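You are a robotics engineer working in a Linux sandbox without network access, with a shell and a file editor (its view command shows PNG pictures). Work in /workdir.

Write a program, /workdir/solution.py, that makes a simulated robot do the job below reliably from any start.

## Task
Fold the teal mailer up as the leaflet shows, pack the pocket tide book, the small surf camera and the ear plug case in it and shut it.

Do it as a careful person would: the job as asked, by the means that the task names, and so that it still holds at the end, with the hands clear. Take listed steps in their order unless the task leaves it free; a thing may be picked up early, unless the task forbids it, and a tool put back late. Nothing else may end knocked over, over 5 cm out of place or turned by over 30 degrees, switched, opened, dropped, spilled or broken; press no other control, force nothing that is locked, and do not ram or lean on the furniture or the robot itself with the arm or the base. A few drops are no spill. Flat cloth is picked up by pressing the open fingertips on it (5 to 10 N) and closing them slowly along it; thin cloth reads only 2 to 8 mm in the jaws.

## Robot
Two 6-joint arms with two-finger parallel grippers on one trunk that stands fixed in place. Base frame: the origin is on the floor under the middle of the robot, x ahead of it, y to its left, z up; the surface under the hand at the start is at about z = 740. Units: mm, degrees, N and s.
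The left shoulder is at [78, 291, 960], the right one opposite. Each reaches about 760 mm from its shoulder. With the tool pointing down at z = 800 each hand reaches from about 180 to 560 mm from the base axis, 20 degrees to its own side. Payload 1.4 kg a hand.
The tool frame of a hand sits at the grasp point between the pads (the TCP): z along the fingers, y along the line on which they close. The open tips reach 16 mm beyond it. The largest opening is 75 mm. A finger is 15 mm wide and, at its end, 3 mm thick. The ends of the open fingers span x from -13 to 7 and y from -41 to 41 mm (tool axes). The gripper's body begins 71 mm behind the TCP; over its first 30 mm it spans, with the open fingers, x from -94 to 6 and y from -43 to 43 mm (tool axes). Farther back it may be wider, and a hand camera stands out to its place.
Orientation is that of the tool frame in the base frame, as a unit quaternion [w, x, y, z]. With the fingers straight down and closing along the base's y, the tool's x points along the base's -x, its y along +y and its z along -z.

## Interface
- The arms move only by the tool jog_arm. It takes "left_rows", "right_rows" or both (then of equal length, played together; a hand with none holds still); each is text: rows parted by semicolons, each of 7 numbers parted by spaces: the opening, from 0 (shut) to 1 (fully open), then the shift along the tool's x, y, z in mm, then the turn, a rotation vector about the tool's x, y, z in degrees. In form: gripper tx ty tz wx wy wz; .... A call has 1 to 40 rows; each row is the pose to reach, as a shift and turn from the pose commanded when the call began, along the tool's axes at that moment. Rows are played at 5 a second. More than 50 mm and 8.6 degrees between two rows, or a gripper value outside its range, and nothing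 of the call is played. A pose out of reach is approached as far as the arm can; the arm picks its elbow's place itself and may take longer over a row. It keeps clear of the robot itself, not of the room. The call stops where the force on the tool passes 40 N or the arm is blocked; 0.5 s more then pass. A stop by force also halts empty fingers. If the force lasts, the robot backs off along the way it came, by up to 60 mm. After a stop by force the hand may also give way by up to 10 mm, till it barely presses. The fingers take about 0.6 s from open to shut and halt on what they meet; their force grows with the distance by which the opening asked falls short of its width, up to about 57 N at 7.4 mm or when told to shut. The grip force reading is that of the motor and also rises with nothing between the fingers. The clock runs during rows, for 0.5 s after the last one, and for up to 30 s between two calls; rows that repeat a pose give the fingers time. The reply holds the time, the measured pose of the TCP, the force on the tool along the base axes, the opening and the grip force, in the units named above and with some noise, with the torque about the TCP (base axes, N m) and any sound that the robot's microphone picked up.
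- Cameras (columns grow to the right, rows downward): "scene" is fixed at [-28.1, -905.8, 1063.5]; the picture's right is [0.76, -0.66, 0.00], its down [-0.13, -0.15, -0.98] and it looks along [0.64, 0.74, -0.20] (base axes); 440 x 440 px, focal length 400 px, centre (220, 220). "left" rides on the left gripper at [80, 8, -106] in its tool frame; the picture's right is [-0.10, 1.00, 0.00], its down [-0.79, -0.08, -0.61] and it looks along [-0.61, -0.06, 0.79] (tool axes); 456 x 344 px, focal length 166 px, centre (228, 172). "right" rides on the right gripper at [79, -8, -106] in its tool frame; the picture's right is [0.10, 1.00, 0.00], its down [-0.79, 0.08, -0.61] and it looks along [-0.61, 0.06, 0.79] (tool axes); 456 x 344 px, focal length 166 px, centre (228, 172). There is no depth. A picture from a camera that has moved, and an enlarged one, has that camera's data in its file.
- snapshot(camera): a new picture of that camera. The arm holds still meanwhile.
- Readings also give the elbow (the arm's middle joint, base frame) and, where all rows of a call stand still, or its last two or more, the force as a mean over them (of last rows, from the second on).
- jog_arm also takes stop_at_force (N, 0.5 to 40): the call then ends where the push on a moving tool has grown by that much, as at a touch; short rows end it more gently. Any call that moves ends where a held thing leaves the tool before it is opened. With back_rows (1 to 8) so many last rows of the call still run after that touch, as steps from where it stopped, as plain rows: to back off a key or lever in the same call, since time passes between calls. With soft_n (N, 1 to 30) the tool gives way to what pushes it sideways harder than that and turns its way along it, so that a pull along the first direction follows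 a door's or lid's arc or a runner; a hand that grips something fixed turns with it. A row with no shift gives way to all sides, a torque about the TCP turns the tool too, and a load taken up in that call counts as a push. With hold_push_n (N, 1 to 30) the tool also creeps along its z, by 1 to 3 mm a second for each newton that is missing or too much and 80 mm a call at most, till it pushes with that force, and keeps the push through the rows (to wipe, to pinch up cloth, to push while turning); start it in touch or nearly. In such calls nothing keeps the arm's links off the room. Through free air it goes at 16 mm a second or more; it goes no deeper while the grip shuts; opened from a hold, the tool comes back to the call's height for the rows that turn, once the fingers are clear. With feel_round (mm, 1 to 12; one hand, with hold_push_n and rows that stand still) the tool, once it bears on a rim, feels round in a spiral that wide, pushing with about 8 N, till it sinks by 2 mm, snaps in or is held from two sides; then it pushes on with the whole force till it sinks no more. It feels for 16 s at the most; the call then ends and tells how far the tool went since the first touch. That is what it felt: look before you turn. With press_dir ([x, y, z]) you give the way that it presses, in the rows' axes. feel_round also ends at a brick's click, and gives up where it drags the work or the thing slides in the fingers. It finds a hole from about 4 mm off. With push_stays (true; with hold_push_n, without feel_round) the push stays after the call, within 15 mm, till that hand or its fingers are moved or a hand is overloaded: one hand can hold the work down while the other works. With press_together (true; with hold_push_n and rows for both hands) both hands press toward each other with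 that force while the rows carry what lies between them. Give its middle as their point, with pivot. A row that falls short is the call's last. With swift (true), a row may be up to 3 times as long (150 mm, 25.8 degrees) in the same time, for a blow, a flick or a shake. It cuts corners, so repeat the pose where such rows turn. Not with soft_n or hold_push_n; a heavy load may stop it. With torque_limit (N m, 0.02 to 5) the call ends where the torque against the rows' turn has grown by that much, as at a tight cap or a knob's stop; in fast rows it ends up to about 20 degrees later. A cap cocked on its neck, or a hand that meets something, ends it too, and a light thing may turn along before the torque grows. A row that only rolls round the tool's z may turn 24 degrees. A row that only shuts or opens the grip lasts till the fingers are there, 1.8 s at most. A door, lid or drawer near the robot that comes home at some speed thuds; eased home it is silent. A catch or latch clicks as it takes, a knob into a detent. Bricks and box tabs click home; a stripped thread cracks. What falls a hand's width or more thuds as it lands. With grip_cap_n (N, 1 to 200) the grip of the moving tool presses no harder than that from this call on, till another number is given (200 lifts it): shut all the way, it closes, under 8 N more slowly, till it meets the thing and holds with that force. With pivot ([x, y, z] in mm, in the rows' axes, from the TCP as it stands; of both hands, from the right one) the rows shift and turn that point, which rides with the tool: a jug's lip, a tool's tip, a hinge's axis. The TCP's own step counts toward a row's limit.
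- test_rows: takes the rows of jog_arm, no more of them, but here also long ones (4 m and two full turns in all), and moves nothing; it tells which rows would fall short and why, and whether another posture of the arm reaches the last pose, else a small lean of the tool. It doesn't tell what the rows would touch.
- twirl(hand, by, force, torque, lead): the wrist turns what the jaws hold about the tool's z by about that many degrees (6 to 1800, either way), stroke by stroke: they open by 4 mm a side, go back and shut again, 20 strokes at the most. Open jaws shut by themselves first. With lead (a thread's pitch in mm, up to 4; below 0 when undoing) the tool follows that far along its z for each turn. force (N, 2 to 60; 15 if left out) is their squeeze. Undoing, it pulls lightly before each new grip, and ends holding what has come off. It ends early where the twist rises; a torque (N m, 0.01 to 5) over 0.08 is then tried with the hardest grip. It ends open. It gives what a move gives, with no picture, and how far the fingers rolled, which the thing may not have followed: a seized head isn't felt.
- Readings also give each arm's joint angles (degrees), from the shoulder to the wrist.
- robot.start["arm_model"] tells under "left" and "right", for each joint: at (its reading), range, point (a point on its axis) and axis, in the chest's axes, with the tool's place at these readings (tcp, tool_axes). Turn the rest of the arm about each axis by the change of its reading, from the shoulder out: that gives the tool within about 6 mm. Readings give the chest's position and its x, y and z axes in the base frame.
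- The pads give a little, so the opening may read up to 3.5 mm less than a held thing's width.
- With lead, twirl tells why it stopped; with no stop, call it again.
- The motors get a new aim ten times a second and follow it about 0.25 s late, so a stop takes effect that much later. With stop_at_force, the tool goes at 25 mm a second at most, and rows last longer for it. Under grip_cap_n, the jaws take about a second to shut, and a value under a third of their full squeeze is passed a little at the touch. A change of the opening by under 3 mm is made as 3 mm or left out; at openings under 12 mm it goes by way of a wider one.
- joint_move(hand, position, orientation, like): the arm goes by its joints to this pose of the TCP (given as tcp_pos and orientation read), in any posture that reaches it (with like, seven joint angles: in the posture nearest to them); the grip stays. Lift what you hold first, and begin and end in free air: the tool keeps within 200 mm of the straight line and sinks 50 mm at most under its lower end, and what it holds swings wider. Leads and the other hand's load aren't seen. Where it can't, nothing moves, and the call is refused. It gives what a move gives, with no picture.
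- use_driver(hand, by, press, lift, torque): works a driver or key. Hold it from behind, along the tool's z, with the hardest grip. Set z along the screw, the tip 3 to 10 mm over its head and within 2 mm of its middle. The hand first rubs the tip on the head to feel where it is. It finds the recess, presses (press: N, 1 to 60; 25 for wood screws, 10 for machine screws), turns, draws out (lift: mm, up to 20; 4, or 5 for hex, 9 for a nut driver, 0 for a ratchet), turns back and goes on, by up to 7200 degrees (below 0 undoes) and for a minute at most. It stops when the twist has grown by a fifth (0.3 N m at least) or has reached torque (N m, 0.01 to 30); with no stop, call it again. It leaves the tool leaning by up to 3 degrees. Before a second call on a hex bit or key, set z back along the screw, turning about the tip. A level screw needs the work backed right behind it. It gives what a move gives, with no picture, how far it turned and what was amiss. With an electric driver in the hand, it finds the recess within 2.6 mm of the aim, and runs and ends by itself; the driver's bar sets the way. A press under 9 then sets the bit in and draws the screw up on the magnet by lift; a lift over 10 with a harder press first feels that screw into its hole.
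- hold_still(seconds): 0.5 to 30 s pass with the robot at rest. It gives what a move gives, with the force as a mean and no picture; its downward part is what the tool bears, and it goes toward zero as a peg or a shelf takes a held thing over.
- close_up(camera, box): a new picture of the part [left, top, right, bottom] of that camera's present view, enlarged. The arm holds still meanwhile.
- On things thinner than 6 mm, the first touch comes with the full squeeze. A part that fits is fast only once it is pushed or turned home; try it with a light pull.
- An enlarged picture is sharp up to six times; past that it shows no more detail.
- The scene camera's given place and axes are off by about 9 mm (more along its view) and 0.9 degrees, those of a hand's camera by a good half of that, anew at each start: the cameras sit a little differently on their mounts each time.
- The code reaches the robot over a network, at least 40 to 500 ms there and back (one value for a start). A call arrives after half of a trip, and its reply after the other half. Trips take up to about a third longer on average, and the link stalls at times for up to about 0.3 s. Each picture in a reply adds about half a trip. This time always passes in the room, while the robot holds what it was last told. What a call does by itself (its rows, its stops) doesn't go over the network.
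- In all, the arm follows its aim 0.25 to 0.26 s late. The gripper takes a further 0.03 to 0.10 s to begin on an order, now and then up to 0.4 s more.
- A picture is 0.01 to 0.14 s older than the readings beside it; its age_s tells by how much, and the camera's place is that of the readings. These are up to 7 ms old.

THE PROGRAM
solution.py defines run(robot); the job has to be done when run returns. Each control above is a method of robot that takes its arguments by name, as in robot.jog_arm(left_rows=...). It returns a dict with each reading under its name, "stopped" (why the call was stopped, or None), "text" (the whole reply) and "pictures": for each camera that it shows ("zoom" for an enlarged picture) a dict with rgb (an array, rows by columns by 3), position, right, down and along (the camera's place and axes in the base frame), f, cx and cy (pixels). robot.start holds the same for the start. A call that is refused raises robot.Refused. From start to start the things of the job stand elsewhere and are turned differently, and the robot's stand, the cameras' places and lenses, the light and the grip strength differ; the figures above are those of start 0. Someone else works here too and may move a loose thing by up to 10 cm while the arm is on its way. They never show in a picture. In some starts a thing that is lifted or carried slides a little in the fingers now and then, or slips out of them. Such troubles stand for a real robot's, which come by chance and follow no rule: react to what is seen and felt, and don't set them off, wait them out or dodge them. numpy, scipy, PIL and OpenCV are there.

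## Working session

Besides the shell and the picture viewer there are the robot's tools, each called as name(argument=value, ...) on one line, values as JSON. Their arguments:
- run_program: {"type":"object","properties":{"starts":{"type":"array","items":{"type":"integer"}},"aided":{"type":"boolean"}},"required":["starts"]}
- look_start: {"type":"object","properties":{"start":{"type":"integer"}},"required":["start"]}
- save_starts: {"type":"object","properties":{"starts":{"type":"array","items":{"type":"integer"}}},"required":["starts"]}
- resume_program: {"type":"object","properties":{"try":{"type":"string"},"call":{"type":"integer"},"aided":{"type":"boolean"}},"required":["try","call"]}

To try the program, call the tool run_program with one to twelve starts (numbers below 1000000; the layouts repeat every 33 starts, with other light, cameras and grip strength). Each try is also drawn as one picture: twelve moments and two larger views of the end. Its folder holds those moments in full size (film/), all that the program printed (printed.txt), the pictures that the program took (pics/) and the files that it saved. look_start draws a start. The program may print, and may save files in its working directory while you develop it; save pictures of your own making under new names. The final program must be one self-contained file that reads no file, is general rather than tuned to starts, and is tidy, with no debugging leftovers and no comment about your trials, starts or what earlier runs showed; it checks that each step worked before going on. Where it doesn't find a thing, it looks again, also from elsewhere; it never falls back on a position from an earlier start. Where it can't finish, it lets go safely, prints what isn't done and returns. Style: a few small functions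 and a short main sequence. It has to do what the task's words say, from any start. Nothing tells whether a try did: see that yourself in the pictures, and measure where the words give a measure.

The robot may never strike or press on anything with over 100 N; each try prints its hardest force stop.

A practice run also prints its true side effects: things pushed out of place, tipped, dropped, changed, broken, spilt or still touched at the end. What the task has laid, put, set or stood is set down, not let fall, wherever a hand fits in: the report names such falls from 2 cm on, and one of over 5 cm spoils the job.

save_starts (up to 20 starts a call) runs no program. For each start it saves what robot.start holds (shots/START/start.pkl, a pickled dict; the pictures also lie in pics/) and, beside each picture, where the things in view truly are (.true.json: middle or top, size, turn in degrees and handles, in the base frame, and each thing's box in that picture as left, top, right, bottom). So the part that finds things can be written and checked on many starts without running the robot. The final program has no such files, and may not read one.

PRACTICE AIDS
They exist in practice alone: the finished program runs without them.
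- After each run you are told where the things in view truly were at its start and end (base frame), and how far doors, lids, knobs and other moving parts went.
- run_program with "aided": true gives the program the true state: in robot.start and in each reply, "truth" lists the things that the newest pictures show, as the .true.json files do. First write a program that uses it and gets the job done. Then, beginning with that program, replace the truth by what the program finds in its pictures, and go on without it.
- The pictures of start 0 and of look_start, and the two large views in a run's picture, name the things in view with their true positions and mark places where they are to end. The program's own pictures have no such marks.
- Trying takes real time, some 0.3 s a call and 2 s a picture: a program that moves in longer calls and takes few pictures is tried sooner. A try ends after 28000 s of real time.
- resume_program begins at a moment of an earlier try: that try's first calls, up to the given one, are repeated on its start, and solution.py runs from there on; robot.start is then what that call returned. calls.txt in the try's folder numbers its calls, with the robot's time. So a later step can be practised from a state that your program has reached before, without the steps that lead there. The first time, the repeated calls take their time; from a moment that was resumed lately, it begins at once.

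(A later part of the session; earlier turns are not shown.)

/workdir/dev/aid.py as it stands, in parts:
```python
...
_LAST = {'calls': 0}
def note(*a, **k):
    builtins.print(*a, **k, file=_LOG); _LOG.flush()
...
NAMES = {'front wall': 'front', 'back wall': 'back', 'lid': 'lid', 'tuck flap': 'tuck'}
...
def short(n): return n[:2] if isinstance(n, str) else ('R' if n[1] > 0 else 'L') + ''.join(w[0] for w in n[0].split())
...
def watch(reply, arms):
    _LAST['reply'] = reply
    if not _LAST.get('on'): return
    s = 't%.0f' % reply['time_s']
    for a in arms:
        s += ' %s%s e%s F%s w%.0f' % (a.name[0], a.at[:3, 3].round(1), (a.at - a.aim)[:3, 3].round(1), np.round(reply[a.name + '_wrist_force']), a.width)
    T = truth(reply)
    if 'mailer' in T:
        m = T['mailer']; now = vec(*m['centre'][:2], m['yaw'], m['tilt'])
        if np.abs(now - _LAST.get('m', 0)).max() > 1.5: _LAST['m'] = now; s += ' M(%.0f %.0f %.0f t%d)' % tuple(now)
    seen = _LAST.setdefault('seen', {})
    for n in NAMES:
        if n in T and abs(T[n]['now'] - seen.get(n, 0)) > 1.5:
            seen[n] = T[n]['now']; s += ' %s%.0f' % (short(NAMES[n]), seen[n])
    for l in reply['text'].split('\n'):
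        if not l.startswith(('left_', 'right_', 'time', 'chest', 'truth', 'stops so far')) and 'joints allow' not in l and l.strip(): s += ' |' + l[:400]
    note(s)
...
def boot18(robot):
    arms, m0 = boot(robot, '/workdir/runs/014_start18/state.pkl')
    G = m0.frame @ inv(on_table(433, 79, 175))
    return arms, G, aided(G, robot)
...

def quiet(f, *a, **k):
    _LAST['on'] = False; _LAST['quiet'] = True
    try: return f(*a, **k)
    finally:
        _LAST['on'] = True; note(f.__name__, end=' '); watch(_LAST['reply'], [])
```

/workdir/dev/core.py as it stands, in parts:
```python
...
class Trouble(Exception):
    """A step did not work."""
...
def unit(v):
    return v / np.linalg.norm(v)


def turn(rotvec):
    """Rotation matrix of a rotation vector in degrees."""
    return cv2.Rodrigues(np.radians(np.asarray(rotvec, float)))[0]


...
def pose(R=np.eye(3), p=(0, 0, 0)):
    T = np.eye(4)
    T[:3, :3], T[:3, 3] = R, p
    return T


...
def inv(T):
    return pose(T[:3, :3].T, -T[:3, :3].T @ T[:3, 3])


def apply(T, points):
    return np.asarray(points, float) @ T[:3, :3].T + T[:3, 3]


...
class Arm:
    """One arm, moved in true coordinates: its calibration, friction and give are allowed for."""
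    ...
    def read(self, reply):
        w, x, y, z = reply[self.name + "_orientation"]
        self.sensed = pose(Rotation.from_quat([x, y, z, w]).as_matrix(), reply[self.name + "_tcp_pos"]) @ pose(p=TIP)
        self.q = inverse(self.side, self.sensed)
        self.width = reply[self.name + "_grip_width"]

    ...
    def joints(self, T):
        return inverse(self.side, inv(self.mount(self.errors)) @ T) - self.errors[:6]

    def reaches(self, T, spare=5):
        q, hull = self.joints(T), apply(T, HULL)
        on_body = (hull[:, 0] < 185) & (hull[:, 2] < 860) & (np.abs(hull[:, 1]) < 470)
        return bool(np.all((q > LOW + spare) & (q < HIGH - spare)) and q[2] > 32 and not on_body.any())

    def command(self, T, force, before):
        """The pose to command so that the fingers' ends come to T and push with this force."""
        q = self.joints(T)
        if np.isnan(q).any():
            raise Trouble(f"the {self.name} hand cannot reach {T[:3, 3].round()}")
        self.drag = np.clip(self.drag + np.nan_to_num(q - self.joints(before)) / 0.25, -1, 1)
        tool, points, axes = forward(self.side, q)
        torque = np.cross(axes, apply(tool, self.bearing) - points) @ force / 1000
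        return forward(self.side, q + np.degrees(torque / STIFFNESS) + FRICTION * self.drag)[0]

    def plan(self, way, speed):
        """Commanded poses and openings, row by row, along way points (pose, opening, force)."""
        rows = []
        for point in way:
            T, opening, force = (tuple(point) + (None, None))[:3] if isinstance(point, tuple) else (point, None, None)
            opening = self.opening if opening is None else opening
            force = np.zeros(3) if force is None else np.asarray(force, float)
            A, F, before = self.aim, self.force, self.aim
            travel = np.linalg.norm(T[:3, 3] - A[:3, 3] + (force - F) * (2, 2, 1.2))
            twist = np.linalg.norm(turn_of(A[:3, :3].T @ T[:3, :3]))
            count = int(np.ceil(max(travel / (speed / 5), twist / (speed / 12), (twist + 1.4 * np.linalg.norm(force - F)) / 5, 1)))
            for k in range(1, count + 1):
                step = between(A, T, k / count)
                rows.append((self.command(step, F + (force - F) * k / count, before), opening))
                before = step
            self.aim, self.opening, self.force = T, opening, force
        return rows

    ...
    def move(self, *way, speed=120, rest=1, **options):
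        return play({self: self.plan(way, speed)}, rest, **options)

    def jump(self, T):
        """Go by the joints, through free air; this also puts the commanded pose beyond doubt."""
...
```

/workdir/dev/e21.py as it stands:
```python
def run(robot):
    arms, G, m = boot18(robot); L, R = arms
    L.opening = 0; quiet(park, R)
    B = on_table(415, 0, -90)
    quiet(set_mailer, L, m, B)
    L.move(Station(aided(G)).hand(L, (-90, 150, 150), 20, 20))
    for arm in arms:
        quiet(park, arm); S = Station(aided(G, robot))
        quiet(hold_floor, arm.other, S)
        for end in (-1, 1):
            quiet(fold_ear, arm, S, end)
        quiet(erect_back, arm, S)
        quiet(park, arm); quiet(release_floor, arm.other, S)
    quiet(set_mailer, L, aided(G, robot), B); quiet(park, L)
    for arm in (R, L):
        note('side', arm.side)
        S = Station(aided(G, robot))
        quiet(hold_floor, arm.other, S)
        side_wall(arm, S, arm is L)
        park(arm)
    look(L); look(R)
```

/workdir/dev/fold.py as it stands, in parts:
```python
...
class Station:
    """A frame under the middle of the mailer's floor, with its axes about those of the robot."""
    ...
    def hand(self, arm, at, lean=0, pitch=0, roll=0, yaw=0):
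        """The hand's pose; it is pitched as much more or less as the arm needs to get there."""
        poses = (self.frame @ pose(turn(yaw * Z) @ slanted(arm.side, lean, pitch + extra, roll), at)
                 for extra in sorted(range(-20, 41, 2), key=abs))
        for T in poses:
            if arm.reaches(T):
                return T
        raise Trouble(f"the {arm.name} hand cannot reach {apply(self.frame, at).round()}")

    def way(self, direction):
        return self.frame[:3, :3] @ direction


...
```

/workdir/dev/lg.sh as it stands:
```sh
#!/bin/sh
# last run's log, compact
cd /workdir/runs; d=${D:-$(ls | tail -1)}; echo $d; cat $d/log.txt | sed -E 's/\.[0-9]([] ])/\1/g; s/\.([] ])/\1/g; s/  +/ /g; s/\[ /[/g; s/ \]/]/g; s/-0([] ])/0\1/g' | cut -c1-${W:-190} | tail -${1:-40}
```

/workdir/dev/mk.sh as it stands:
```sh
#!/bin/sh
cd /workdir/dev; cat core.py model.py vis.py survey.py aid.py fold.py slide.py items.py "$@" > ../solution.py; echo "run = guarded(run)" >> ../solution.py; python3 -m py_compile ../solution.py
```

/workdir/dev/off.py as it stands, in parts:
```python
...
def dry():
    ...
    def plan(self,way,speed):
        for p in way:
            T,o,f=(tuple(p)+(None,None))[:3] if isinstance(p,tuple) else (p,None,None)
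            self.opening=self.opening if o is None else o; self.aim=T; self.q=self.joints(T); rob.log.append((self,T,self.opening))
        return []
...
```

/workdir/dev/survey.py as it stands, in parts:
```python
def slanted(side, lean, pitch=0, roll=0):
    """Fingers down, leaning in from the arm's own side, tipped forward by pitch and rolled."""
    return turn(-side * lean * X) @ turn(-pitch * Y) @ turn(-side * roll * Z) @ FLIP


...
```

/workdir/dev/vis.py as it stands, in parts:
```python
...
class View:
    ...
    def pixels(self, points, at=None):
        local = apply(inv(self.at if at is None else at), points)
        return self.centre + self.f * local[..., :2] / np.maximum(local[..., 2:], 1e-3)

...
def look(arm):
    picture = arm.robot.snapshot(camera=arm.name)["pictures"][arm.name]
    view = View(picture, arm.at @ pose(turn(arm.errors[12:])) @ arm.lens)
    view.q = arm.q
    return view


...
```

resume_program(try="039_start18", call=110, aided=true)

```text
start 18: the program ran to its end; ended at 283 s after 26 calls; force stops 0; side effects: lost mailer is still touched; picture: runs/045_start18/film.png
truly, at the start (base frame, mm): teal mailer middle [433.0, 79.0, 741.0], turned 175.0 degrees; pocket tide book middle [633.0, 312.0, 748.0], turned 135.0 degrees; teal mailer inside top [432.0, 75.0, 743.0], turned 175.0 degrees; small surf camera middle [420.0, -291.0, 752.0], turned 172.0 degrees; ear plug case middle [297.0, 305.0, 749.0], turned -176.0 degrees; teal mailer right back ear middle [315.0, 4.0, 741.0], turned to 0.0 degrees (shut 90.0, open 0.0); teal mailer right lid wing middle [316.0, -82.0, 741.0], turned to 0.0 degrees (shut 90.0, open 0.0); teal mailer right wall top middle [276.0, 92.0, 741.0], turned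 to -0.0 degrees (shut 90.0, open 0.0); teal mailer right inner wall middle [242.0, 95.0, 741.0], turned to -0.0 degrees (shut 90.0, open 0.0); teal mailer right outer wall middle [311.0, 89.0, 741.0], turned to -0.0 degrees (shut 90.0, open 0.0); teal mailer right front ear middle [329.0, 172.0, 741.0], turned to -0.0 degrees (shut 90.0, open 0.0); teal mailer back wall middle [426.0, -7.0, 741.0], turned to -0.0 degrees (shut 90.0, open 0.0); teal mailer lid middle [418.0, -90.0, 741.0], turned to -0.0 degrees (shut 90.0, open 0.0); teal mailer front wall middle [440.0, 164.0, 741.0], turned to 0.0 degrees (shut 90.0, open 0.0); teal mailer tuck flap middle [412.0, -170.0, 741.0], turned to -0.0 degrees (shut 90.0, open 0.0); teal mailer left lid wing middle [521.0, -99.0, 741.0], turned to 0.0 degrees (shut 90.0, open 0.0)
truly, at the end (base frame, mm): teal mailer middle [404.0, -4.0, 741.0], turned -90.0 degrees; pocket tide book middle [633.0, 312.0, 748.0], turned 135.0 degrees; teal mailer inside top [408.0, -4.0, 743.0], turned -90.0 degrees; small surf camera middle [299.0, -339.0, 752.0], turned 179.0 degrees; teal mailer front wall middle [343.0, -4.0, 772.0], turned to 76.6 degrees (shut 90.0, open 0.0); teal mailer left wall top middle [403.0, 154.0, 742.0], turned to 0.2 degrees (shut 90.0, open 0.0); teal mailer left inner wall middle [403.0, 188.0, 742.0], turned to -0.0 degrees (shut 90.0, open 0.0); teal mailer left back ear middle [443.0, 102.0, 772.0], turned to 41.3 degrees (shut 90.0, open 0.0); teal mailer back wall middle [460.0, -3.0, 773.0], turned to 87.5 degrees (shut 90.0, open 0.0); teal mailer left outer wall middle [404.0, 119.0, 741.0], turned to 0.0 degrees (shut 90.0, open 0.0); teal mailer left lid wing middle [463.0, 100.0, 857.0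], turned to 0.1 degrees (shut 90.0, open 0.0); teal mailer left front ear middle [366.0, 82.0, 776.0], turned to 93.6 degrees (shut 90.0, open 0.0); teal mailer right front ear middle [344.0, -115.0, 771.0], turned to -0.8 degrees (shut 90.0, open 0.0); teal mailer right outer wall middle [405.0, -126.0, 742.0], turned to 0.3 degrees (shut 90.0, open 0.0); teal mailer right back ear middle [467.0, -114.0, 771.0], turned to -14.9 degrees (shut 90.0, open 0.0); teal mailer lid middle [464.0, -3.0, 857.0], turned to -0.1 degrees (shut 90.0, open 0.0)
truly, parts that move: teal mailer right back ear turns from 90 (shut) to 0 (open) degrees: 0 at the start, -15 to 0 on the way, -14.9 at the end; teal mailer right lid wing turns from 90 (shut) to 0 (open) degrees: 0 at the start, -0.3 to 0 on the way, -0.2 at the end; teal mailer right wall top turns from 90 (shut) to 0 (open) degrees: -0 at the start, -0.1 to -0 on the way, -0.1 at the end; teal mailer right inner wall turns from 90 (shut) to 0 (open) degrees: -0 at the start, -0.1 to -0 on the way, -0.1 at the end; teal mailer right outer wall turns from 90 (shut) to 0 (open) degrees: -0 at the start, -0 to 0.7 on the way, 0.3 at the end; teal mailer right front ear turns from 90 (shut) to 0 (open) degrees: -0 at the start, -0.9 to -0 on the way, -0.8 at the end; teal mailer back wall turns from 90 (shut) to 0 (open) degrees: -0 at the start, -0 to 93.7 on the way, 87.5 at the end; teal mailer lid turns from 90 (shut) to 0 (open) degrees: -0 at the start, -0.2 to -0 on the way, -0.1 at the end
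ERR Trouble('the left hand cannot reach [539. 154. 850.]')
```

```bash
W=260 /workdir/dev/lg.sh 100
```

```text
045_start18
park t217 M(402 135 0 t0) fr84 ba86 Rbe-15 Lbe-15
set_mailer t231 M(404 -4 -90 t0) ba81
t236 l[328 147 897] e[0 -2 7] F[3 0 0] w30
park t237
hold_floor t244
fold_ear t262 fr77 Lfe94
fold_ear t283 ba88 Lbe41
erect_back t283
Traceback (most recent call last):
 File "solution.py", line 597, in run
 try: f(robot)
 ~^^^^^^^
 File "solution.py", line 881, in run
 quiet(erect_back, arm, S)
 ~~~~~^^^^^^^^^^^^^^^^^^^^
 File "solution.py", line 606, in quiet
 try: return f(*a, **k)
 ~^^^^^^^^^
 File "solution.py", line 731, in erect_back
 arm.jump(raised(backed(start, 90), 20))
 ~~~~~~~~^^^^^^^^^^^^^^^^^^^^^^^^^^^^^^^
 File "solution.py", line 190, in jump
 raise Trouble(f"the {self.name} hand cannot reach {T[:3, 3].round()}")
<run_path>.Trouble: the left hand cannot reach [539 154 850]
```

```bash
cd /workdir/dev; python3 - <<'E'
s=open('aid.py').read()
a=s.index("def quiet(")
s=s[:a]+'''def quiet(f, *a, **k):
    before = dict(_LAST.get('seen', {})); note('.>', f.__name__); _LAST['dot'] = '.'
    try: return f(*a, **k)
    finally:
        _LAST['dot'] = ''
        note(f.__name__, 't%.0f' % _LAST['reply']['time_s'], _LAST.get('m'), ' '.join('%s%.0f' % (short(NAMES[n]), v) for n, v in _LAST.get('seen', {}).items() if abs(v - before.get(n, 0)) > 1.5))
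'''
s=s.replace("    s = 't%.0f' % reply['time_s']","    s = _LAST.get('dot', '') + 't%.0f' % reply['time_s']")
open('aid.py','w').write(s)
s=open('fold.py').read()
a=s.index('        """The hand\'s pose; it is'); b=s.index("    def way(")
s=s[:a]+"        return self.frame @ pose(turn(yaw * Z) @ slanted(arm.side, lean, pitch, roll), at)\n\n"+s[b:]
open('fold.py','w').write(s)
s=open('core.py').read()
s=s.replace('''    def command(self, T, force, before):''','''    def within(self, T):
        """The pose, tilted about the fingers' ends as far as the arm needs to get there."""
        across = unit(np.cross(Z, T[:3, 3] - (60, 300 * self.side, 0)))
        for angle in sorted(range(-40, 41, 2), key=abs):
            for axis in (T[:3, 1], across):
                tilted = pose(turn(angle * axis) @ T[:3, :3], T[:3, 3])
                if self.reaches(tilted):
                    return tilted
        raise Trouble(f"the {self.name} hand cannot reach {T[:3, 3].round()}")

    def command(self, T, force, before):''')
s=s.replace("            A, F, before = self.aim, self.force, self.aim\n","            T, A, F, before = self.within(T), self.aim, self.force, self.aim\n")
s=s.replace('''        q = self.joints(T)
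        if np.isnan(q).any():
            raise Trouble(f"the {self.name} hand cannot reach {T[:3, 3].round()}")
        sent =''','''        T = self.within(T)
        q = self.joints(T)
        sent =''')
open('core.py','w').write(s)
s=open('off.py').read()
s=s.replace("self.aim=T; self.q","T=self.within(T); self.aim=T; self.q")
open('off.py','w').write(s)
E
cat > lg.sh <<'E'
#!/bin/sh
# last run's log, compact; ALL=1 shows the quiet lines too
cd /workdir/runs; d=${D:-$(ls | tail -1)}; echo $d; cat $d/log.txt | { [ -n "$ALL" ] && cat || grep -v '^\.'; } | sed -E 's/\.[0-9]([] ])/\1/g; s/([0-9])\.([] ])/\1\2/g; s/  +/ /g; s/\[ /[/g; s/ \]/]/g; s/-0([] ])/0\1/g' | cut -c1-${W:-190} | tail -${1:-40}
E
./mk.sh e21.py
```

```text
(no output)
```

resume_program(try="039_start18", call=110, aided=true)

```text
start 18: the program ran to its end; ended at 485 s after 121 calls; force stops 0; side effects: none; picture: runs/046_start18/film.png
truly, at the start (base frame, mm): teal mailer middle [433.0, 79.0, 741.0], turned 175.0 degrees; pocket tide book middle [633.0, 312.0, 748.0], turned 135.0 degrees; teal mailer inside top [432.0, 75.0, 743.0], turned 175.0 degrees; small surf camera middle [420.0, -291.0, 752.0], turned 172.0 degrees; ear plug case middle [297.0, 305.0, 749.0], turned -176.0 degrees; teal mailer right back ear middle [315.0, 4.0, 741.0], turned to 0.0 degrees (shut 90.0, open 0.0); teal mailer right lid wing middle [316.0, -82.0, 741.0], turned to 0.0 degrees (shut 90.0, open 0.0); teal mailer right wall top middle [276.0, 92.0, 741.0], turned to -0.0 degrees (shut 90.0, open 0.0); teal mailer right inner wall middle [242.0, 95.0, 741.0], turned to -0.0 degrees (shut 90.0, open 0.0); teal mailer right outer wall middle [311.0, 89.0, 741.0],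 turned to -0.0 degrees (shut 90.0, open 0.0); teal mailer right front ear middle [329.0, 172.0, 741.0], turned to -0.0 degrees (shut 90.0, open 0.0); teal mailer back wall middle [426.0, -7.0, 741.0], turned to -0.0 degrees (shut 90.0, open 0.0); teal mailer lid middle [418.0, -90.0, 741.0], turned to -0.0 degrees (shut 90.0, open 0.0); teal mailer front wall middle [440.0, 164.0, 741.0], turned to 0.0 degrees (shut 90.0, open 0.0); teal mailer tuck flap middle [412.0, -170.0, 741.0], turned to -0.0 degrees (shut 90.0, open 0.0); teal mailer left lid wing middle [521.0, -99.0, 741.0], turned to 0.0 degrees (shut 90.0, open 0.0)
truly, at the end (base frame, mm): teal mailer middle [403.0, 8.0, 741.0], turned -90.0 degrees; pocket tide book middle [633.0, 312.0, 748.0], turned 135.0 degrees; teal mailer inside top [407.0, 8.0, 743.0], turned -90.0 degrees; small surf camera middle [299.0, -339.0, 752.0], turned 179.0 degrees; ear plug case middle [320.0, 633.0, 749.0], turned -178.0 degrees; teal mailer right wall top middle [402.0, -123.0, 793.0], turned to 52.0 degrees (shut 90.0, open 0.0); teal mailer right inner wall middle [402.0, -92.0, 806.0], turned to 60.3 degrees (shut 90.0, open 0.0); teal mailer right front ear middle [364.0, -80.0, 777.0], turned to 89.0 degrees (shut 90.0, open 0.0); teal mailer right outer wall middle [402.0, -103.0, 766.0], turned to 49.9 degrees (shut 90.0, open 0.0); teal mailer right lid wing middle [475.0, -95.0, 856.0], turned to 1.2 degrees (shut 90.0, open 0.0); teal mailer right back ear middle [438.0, -81.0, 775.0], turned to 86.0 degrees (shut 90.0, open 0.0); teal mailer front wall middle [341.0, 8.0, 772.0], turned to 75.7 degrees (shut 90.0, open 0.0); teal mailer lid middle [476.0, 8.0, 855.0], turned to 0.1 degrees (shut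 90.0, open 0.0); teal mailer tuck flap middle [489.0, 8.0, 934.0], turned to 0.8 degrees (shut 90.0, open 0.0); teal mailer back wall middle [462.0, 8.0, 773.0], turned to 80.4 degrees (shut 90.0, open 0.0); teal mailer left inner wall middle [404.0, 195.0, 759.0], turned to -1.0 degrees (shut 90.0, open 0.0)
truly, parts that move: teal mailer right back ear turns from 90 (shut) to 0 (open) degrees: 0 at the start, -15 to 145.5 on the way, 86 at the end; teal mailer right lid wing turns from 90 (shut) to 0 (open) degrees: 0 at the start, -0.3 to 1.4 on the way, 1.2 at the end; teal mailer right wall top turns from 90 (shut) to 0 (open) degrees: -0 at the start, -0.1 to 67 on the way, 52 at the end; teal mailer right inner wall turns from 90 (shut) to 0 (open) degrees: -0 at the start, -0.1 to 112.9 on the way, 60.3 at the end; teal mailer right outer wall turns from 90 (shut) to 0 (open) degrees: -0 at the start, -0 to 90.6 on the way, 49.9 at the end; teal mailer right front ear turns from 90 (shut) to 0 (open) degrees: -0 at the start, -1.9 to 159.1 on the way, 89 at the end; teal mailer back wall turns from 90 (shut) to 0 (open) degrees: -0 at the start, -0 to 93.9 on the way, 80.4 at the end; teal mailer lid turns from 90 (shut) to 0 (open) degrees: -0 at the start, -0.2 to 0.1 on the way, 0.1 at the end
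```

```bash
W=260 /workdir/dev/lg.sh 100; ALL=1 /workdir/dev/lg.sh 300 | sed -n '/^.> fold_ear/,/^fold_ear/p' | head -32 | tail -24
```

```text
046_start18
park t217 [402 135 0 0] fr84 ba86 Rbe-15 Lbe-15
set_mailer t231 [405 -4 -90 0] ba84
t236 l[330 149 896] e[1 -1 6] F[3 0 0] w31
park t237 [405 -4 -90 0] 
hold_floor t244 [405 -4 -90 0] 
fold_ear t262 [405 -4 -90 0] fr76 Lfe94
fold_ear t283 [405 -4 -90 0] ba87 Lbe42
erect_back t291 [405 -4 -90 0] 
park t293 [405 -4 -90 0] 
release_floor t297 [405 -4 -90 0] 
park t298 [405 -4 -90 0] 
hold_floor t305 [405 -4 -90 0] 
fold_ear t323 [405 -4 -90 0] Rfe94
fold_ear t344 [407 -4 -90 0] ba69 Rbe86
erect_back t352 [407 -4 -90 0] ba88
park t354 [407 -4 -90 0] 
release_floor t358 [407 -4 -90 0] 
set_mailer t373 [403 -3 -90 0] fr84 ba84
park t374 [403 -3 -90 0] 
side -1
hold_floor t381 [403 -3 -90 0] 
t382 r[416 -217 787] e[-5 -3 2] F[-4 0 0] w0
t384 r[418 -215 753] e[-2 -1 -1] F[0 -1 1] w30
t385 r[420 -216 745] e[-1 -1 0] F[0 0 8] w30
t387 r[419 -205 746] e[-1 0 1] F[-2 -8 6] w31
t391 r[424 -192 772] e[0 16 10] F[2 -2 1] w30 Ro8 Ri8
under -17.251397429751393 20.78157218031818
t394 r[421 -193 762] e[-1 1 0] F[-3 1 0] w30 Ri5
t397 r[420 -132 855] e[-1 3 2] F[3 -1 -1] w30 Ro57 Ri7
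t400 r[423 -235 784] e[0 0 -1] F[0 1 1] w30 Ro25 Ri1
t402 r[420 -197 760] e[-2 0 0] F[2 -2 -2] w0
t406 r[412 -84 856] e[0 3 4] F[-1 -2 -1] w0 Rbe90 Ro90 Ri5
t408 r[412 -69 813] e[0 6 2] F[-1 -2 2] w66 Rbe93 Ri13
t410 r[409 -72 788] e[-3 0 -5] F[1 -1 2] w66 Rbe89 Ro88
t413 l[409 13 844] e[0 -1 0] F[0 0 -2] w0
t414 l[348 192 891] e[2 1 1] F[4 -1 0] w0
t417 r[410 -67 788] e[-1 1 -3] F[-2 -2 3] w54 M(404 -7 -90 t0) Rfe99 Rbe92 Ro90 Ri27
t418 r[411 -72 768] e[-1 0 -3] F[0 0 2] w42 M(404 -4 -90 t0) Rfe94 Ri50
t420 r[410 -76 763] e[-1 2 -2] F[-1 1 5] w21 M(403 3 -90 t0) Rfe91 Rbe89 Ri77
t422 r[412 -82 764] e[0 2 -1] F[2 2 -1] w9 Ri113
t424 r[412 -82 764] e[0 2 -1] F[1 1 0] w40 M(404 -3 -89 t0) Rfe89 Ro88 Rt67 Ri88
t425 r[412 -82 847] e[0 1 1] F[-2 -1 -2] w40 M(403 10 -90 t0) Rbe86 Ro51 Rt52 Ri61
t427 r[273 -382 928] e[3 -2 -1] F[2 0 -1] w40
side 1
hold_floor t434 [403 10 -90 0] Ri63 Rt54
t435 l[414 233 787] e[0 0 2] F[-6 -1 0] w0
t436 l[410 234 753] e[-3 0 -1] F[1 0 1] w30
t438 l[411 234 746] e[-2 1 0] F[-1 0 9] w30
t440 l[412 223 747] e[-1 0 1] F[-2 9 6] w31
t444 l[418 209 774] e[0 -18 12] F[3 3 2] w30 Lo9 Lt8 Li7
under -19.183090739860546 23.02331213394711
t446 l[416 210 762] e[0 -2 0] F[-2 -1 1] w30 Lo7 Lt5 Li4
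t450 l[414 149 857] e[-2 -5 4] F[3 1 -1] w30 ba80 Lo0 Lt20 Li-1
t452 l[415 253 784] e[0 0 -1] F[-3 -2 1] w30
t454 l[419 234 760] e[3 17 0] F[1 10 0] w0 Li0
t459 l[406 101 855] e[-3 -4 3] F[-1 0 0] w0 Lt29
t461 l[402 94 803] e[-7 0 -7] F[-2 1 1] w66
t462 l[395 98 780] e[-14 7 -13] F[0 1 1] w66
t466 l[372 132 764] e[-37 21 -33] F[1 0 2] w40 fr80 Lfe26
t468 l[396 99 780] e[-12 8 -13] F[-3 2 1] w66 Lfe59
t471 r[409 4 845] e[0 0 1] F[0 0 -3] w0 Ri61
t473 r[354 -175 893] e[2 0 3] F[5 2 0] w0
t475 l[400 92 782] e[-9 5 -9] F[-2 2 1] w54 M(403 8 -89 t0) Lfe72
t476 l[397 97 761] e[-12 7 -11] F[-1 0 1] w42 M(403 6 -89 t0)
t478 l[400 103 757] e[-8 5 -8] F[0 0 2] w21 M(403 4 -88 t0) Lfe77
t480 l[406 105 763] e[-3 2 -2] F[1 -2 -1] w2 M(403 8 -90 t3) fr76 Rt52 Lfe89
t482 l[406 105 763] e[-3 2 -2] F[2 -2 -1] w40 M(403 8 -90 t0) Lfe72
t483 l[411 102 846] e[1 0 0] F[0 1 -3] w40
t485 l[273 382 928] e[3 2 -1] F[3 1 0] w40
.> fold_ear
.t264 l[514 190 846] e[0 -1 3] F[-9 -3 1] w0
.t265 l[514 130 779] e[0 0 1] F[1 1 1] w0
.t268 l[462 106 771] e[25 11 2] F[5 3 -2] w0 ba94 Lbe39
.t271 l[479 92 769] e[27 31 6] F[2 9 0] w0 ba87 Lbe73
.t279 l[479 92 769] e[27 31 6] F[1 8 -1] w0
.t283 l[432 161 800] e[0 0 0] F[-2 -2 0] w0 Lbe42
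fold_ear t283 [405 -4 -90 0] ba87 Lbe42
.> fold_ear
.t306 r[342 -190 846] e[0 -2 3] F[-2 0 2] w0
.t308 r[335 -128 778] e[-4 -1 0] F[0 -4 2] w0 Rfe-2
.t310 r[405 -89 772] e[0 0 3] F[1 -2 1] w0 fr84 Rfe93
.t312 r[382 -55 760] e[-8 1 -2] F[1 -1 2] w0 fr76 Rfe158
.t321 r[382 -55 760] e[-8 1 -2] F[2 -2 1] w0 Rfe159
.t323 r[391 -156 801] e[1 0 0] F[0 2 -3] w0 Rfe94
fold_ear t323 [405 -4 -90 0] Rfe94
.> fold_ear
.t325 r[523 -183 849] e[1 1 6] F[1 1 0] w0
.t326 r[521 -124 784] e[1 0 6] F[-2 -1 1] w0
.t329 r[439 -89 768] e[-2 1 0] F[2 -2 -2] w0 Rbe93
.t332 r[461 -55 770] e[6 1 7] F[1 0 -2] w0 ba69 Rbe146
.t341 r[461 -55 770] e[6 1 7] F[0 -1 -2] w0 M(407 -4 -90 t0)
.t344 r[438 -156 801] e[1 0 0] F[1 1 -2] w0 Rbe86
fold_ear t344 [407 -4 -90 0] ba69 Rbe86
```

```bash
cd /workdir/dev
grep -n " 42[0-5]\.\| 41[6-9]\." ../runs/046_start18/calls.txt
cat > e22.py <<'E'
def aim_camera(arm, eye, target, up=Z):
    along = unit(target - eye); right = unit(np.cross(along, up)) ; right = -right
    return pose(np.array([right, np.cross(along, right), along]).T, eye) @ inv(arm.lens)
def zoom(arm, point, half=40):
    v = look(arm); u = v.pixels(point)
    arm.robot.close_up(camera=arm.name, box=[int(u[0] - half), int(u[1] - half * .75), int(u[0] + half), int(u[1] + half * .75)])
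def run(robot):
    arms, G, m = boot18(robot); L, R = arms
    arm = R; side = -1; station = Station(m); R.opening = 0
    def jaws(inner, opening, z, force, lean=0):
        return station.hand(arm, (-8, side * inner, z), lean, 25) @ pose(p=side * opening / 2 * Y), opening, -force * Z
    P = apply(station.frame, (0, -82, 10))
    L.jump(pose(slanted(1, 15, 0, 90), apply(station.frame, (0, 130, 110))))
    L.move((pose(slanted(1, 15, 0, 90), apply(station.frame, (0, 90, 75))), 75))
    zoom(L, P)
    for o, z, f in ((13, 26, 0), (12, 14, 2), (10, 14, 2), (8, 10, 4), (0, 10, 4), (13, 10, 0)):
        arm.move(jaws(87.4 - o / 2, o, z, f), speed=20, rest=4)
        if o in (12, 0): zoom(L, P)
E
./mk.sh e22.py
```

```text
194:194 416.8 s jog_arm
195:195 418.4 s jog_arm
196:196 419.9 s jog_arm
197:197 421.8 s jog_arm
198:198 421.9 s snapshot
199:199 423.6 s jog_arm
200:200 425.2 s jog_arm
```

```bash
cd /workdir; ls dev; ls runs | tail -5
```

```text
aid.py
aid0.py
an1.py
an2.py
an3.py
cal.pkl
core.py
e1.py
e10.py
e11.py
e12.py
e13.py
e14.py
e15.py
e16.py
e17.py
e18.py
e19.py
e2.py
e20.py
e21.py
e22.py
e3.py
e4.py
e5.py
e6.py
e7.py
e8.py
e9.py
fit0.py
fold.py
items.py
lg.sh
lib0.py
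mk.sh
model.py
off.py
sheet.py
slide.py
survey.py
t1.py
t2.py
t3.py
t4.py
t5.py
t6.py
t7.py
u.py
vis.py
042_start18
043_start18
044_start18
045_start18
046_start18
```

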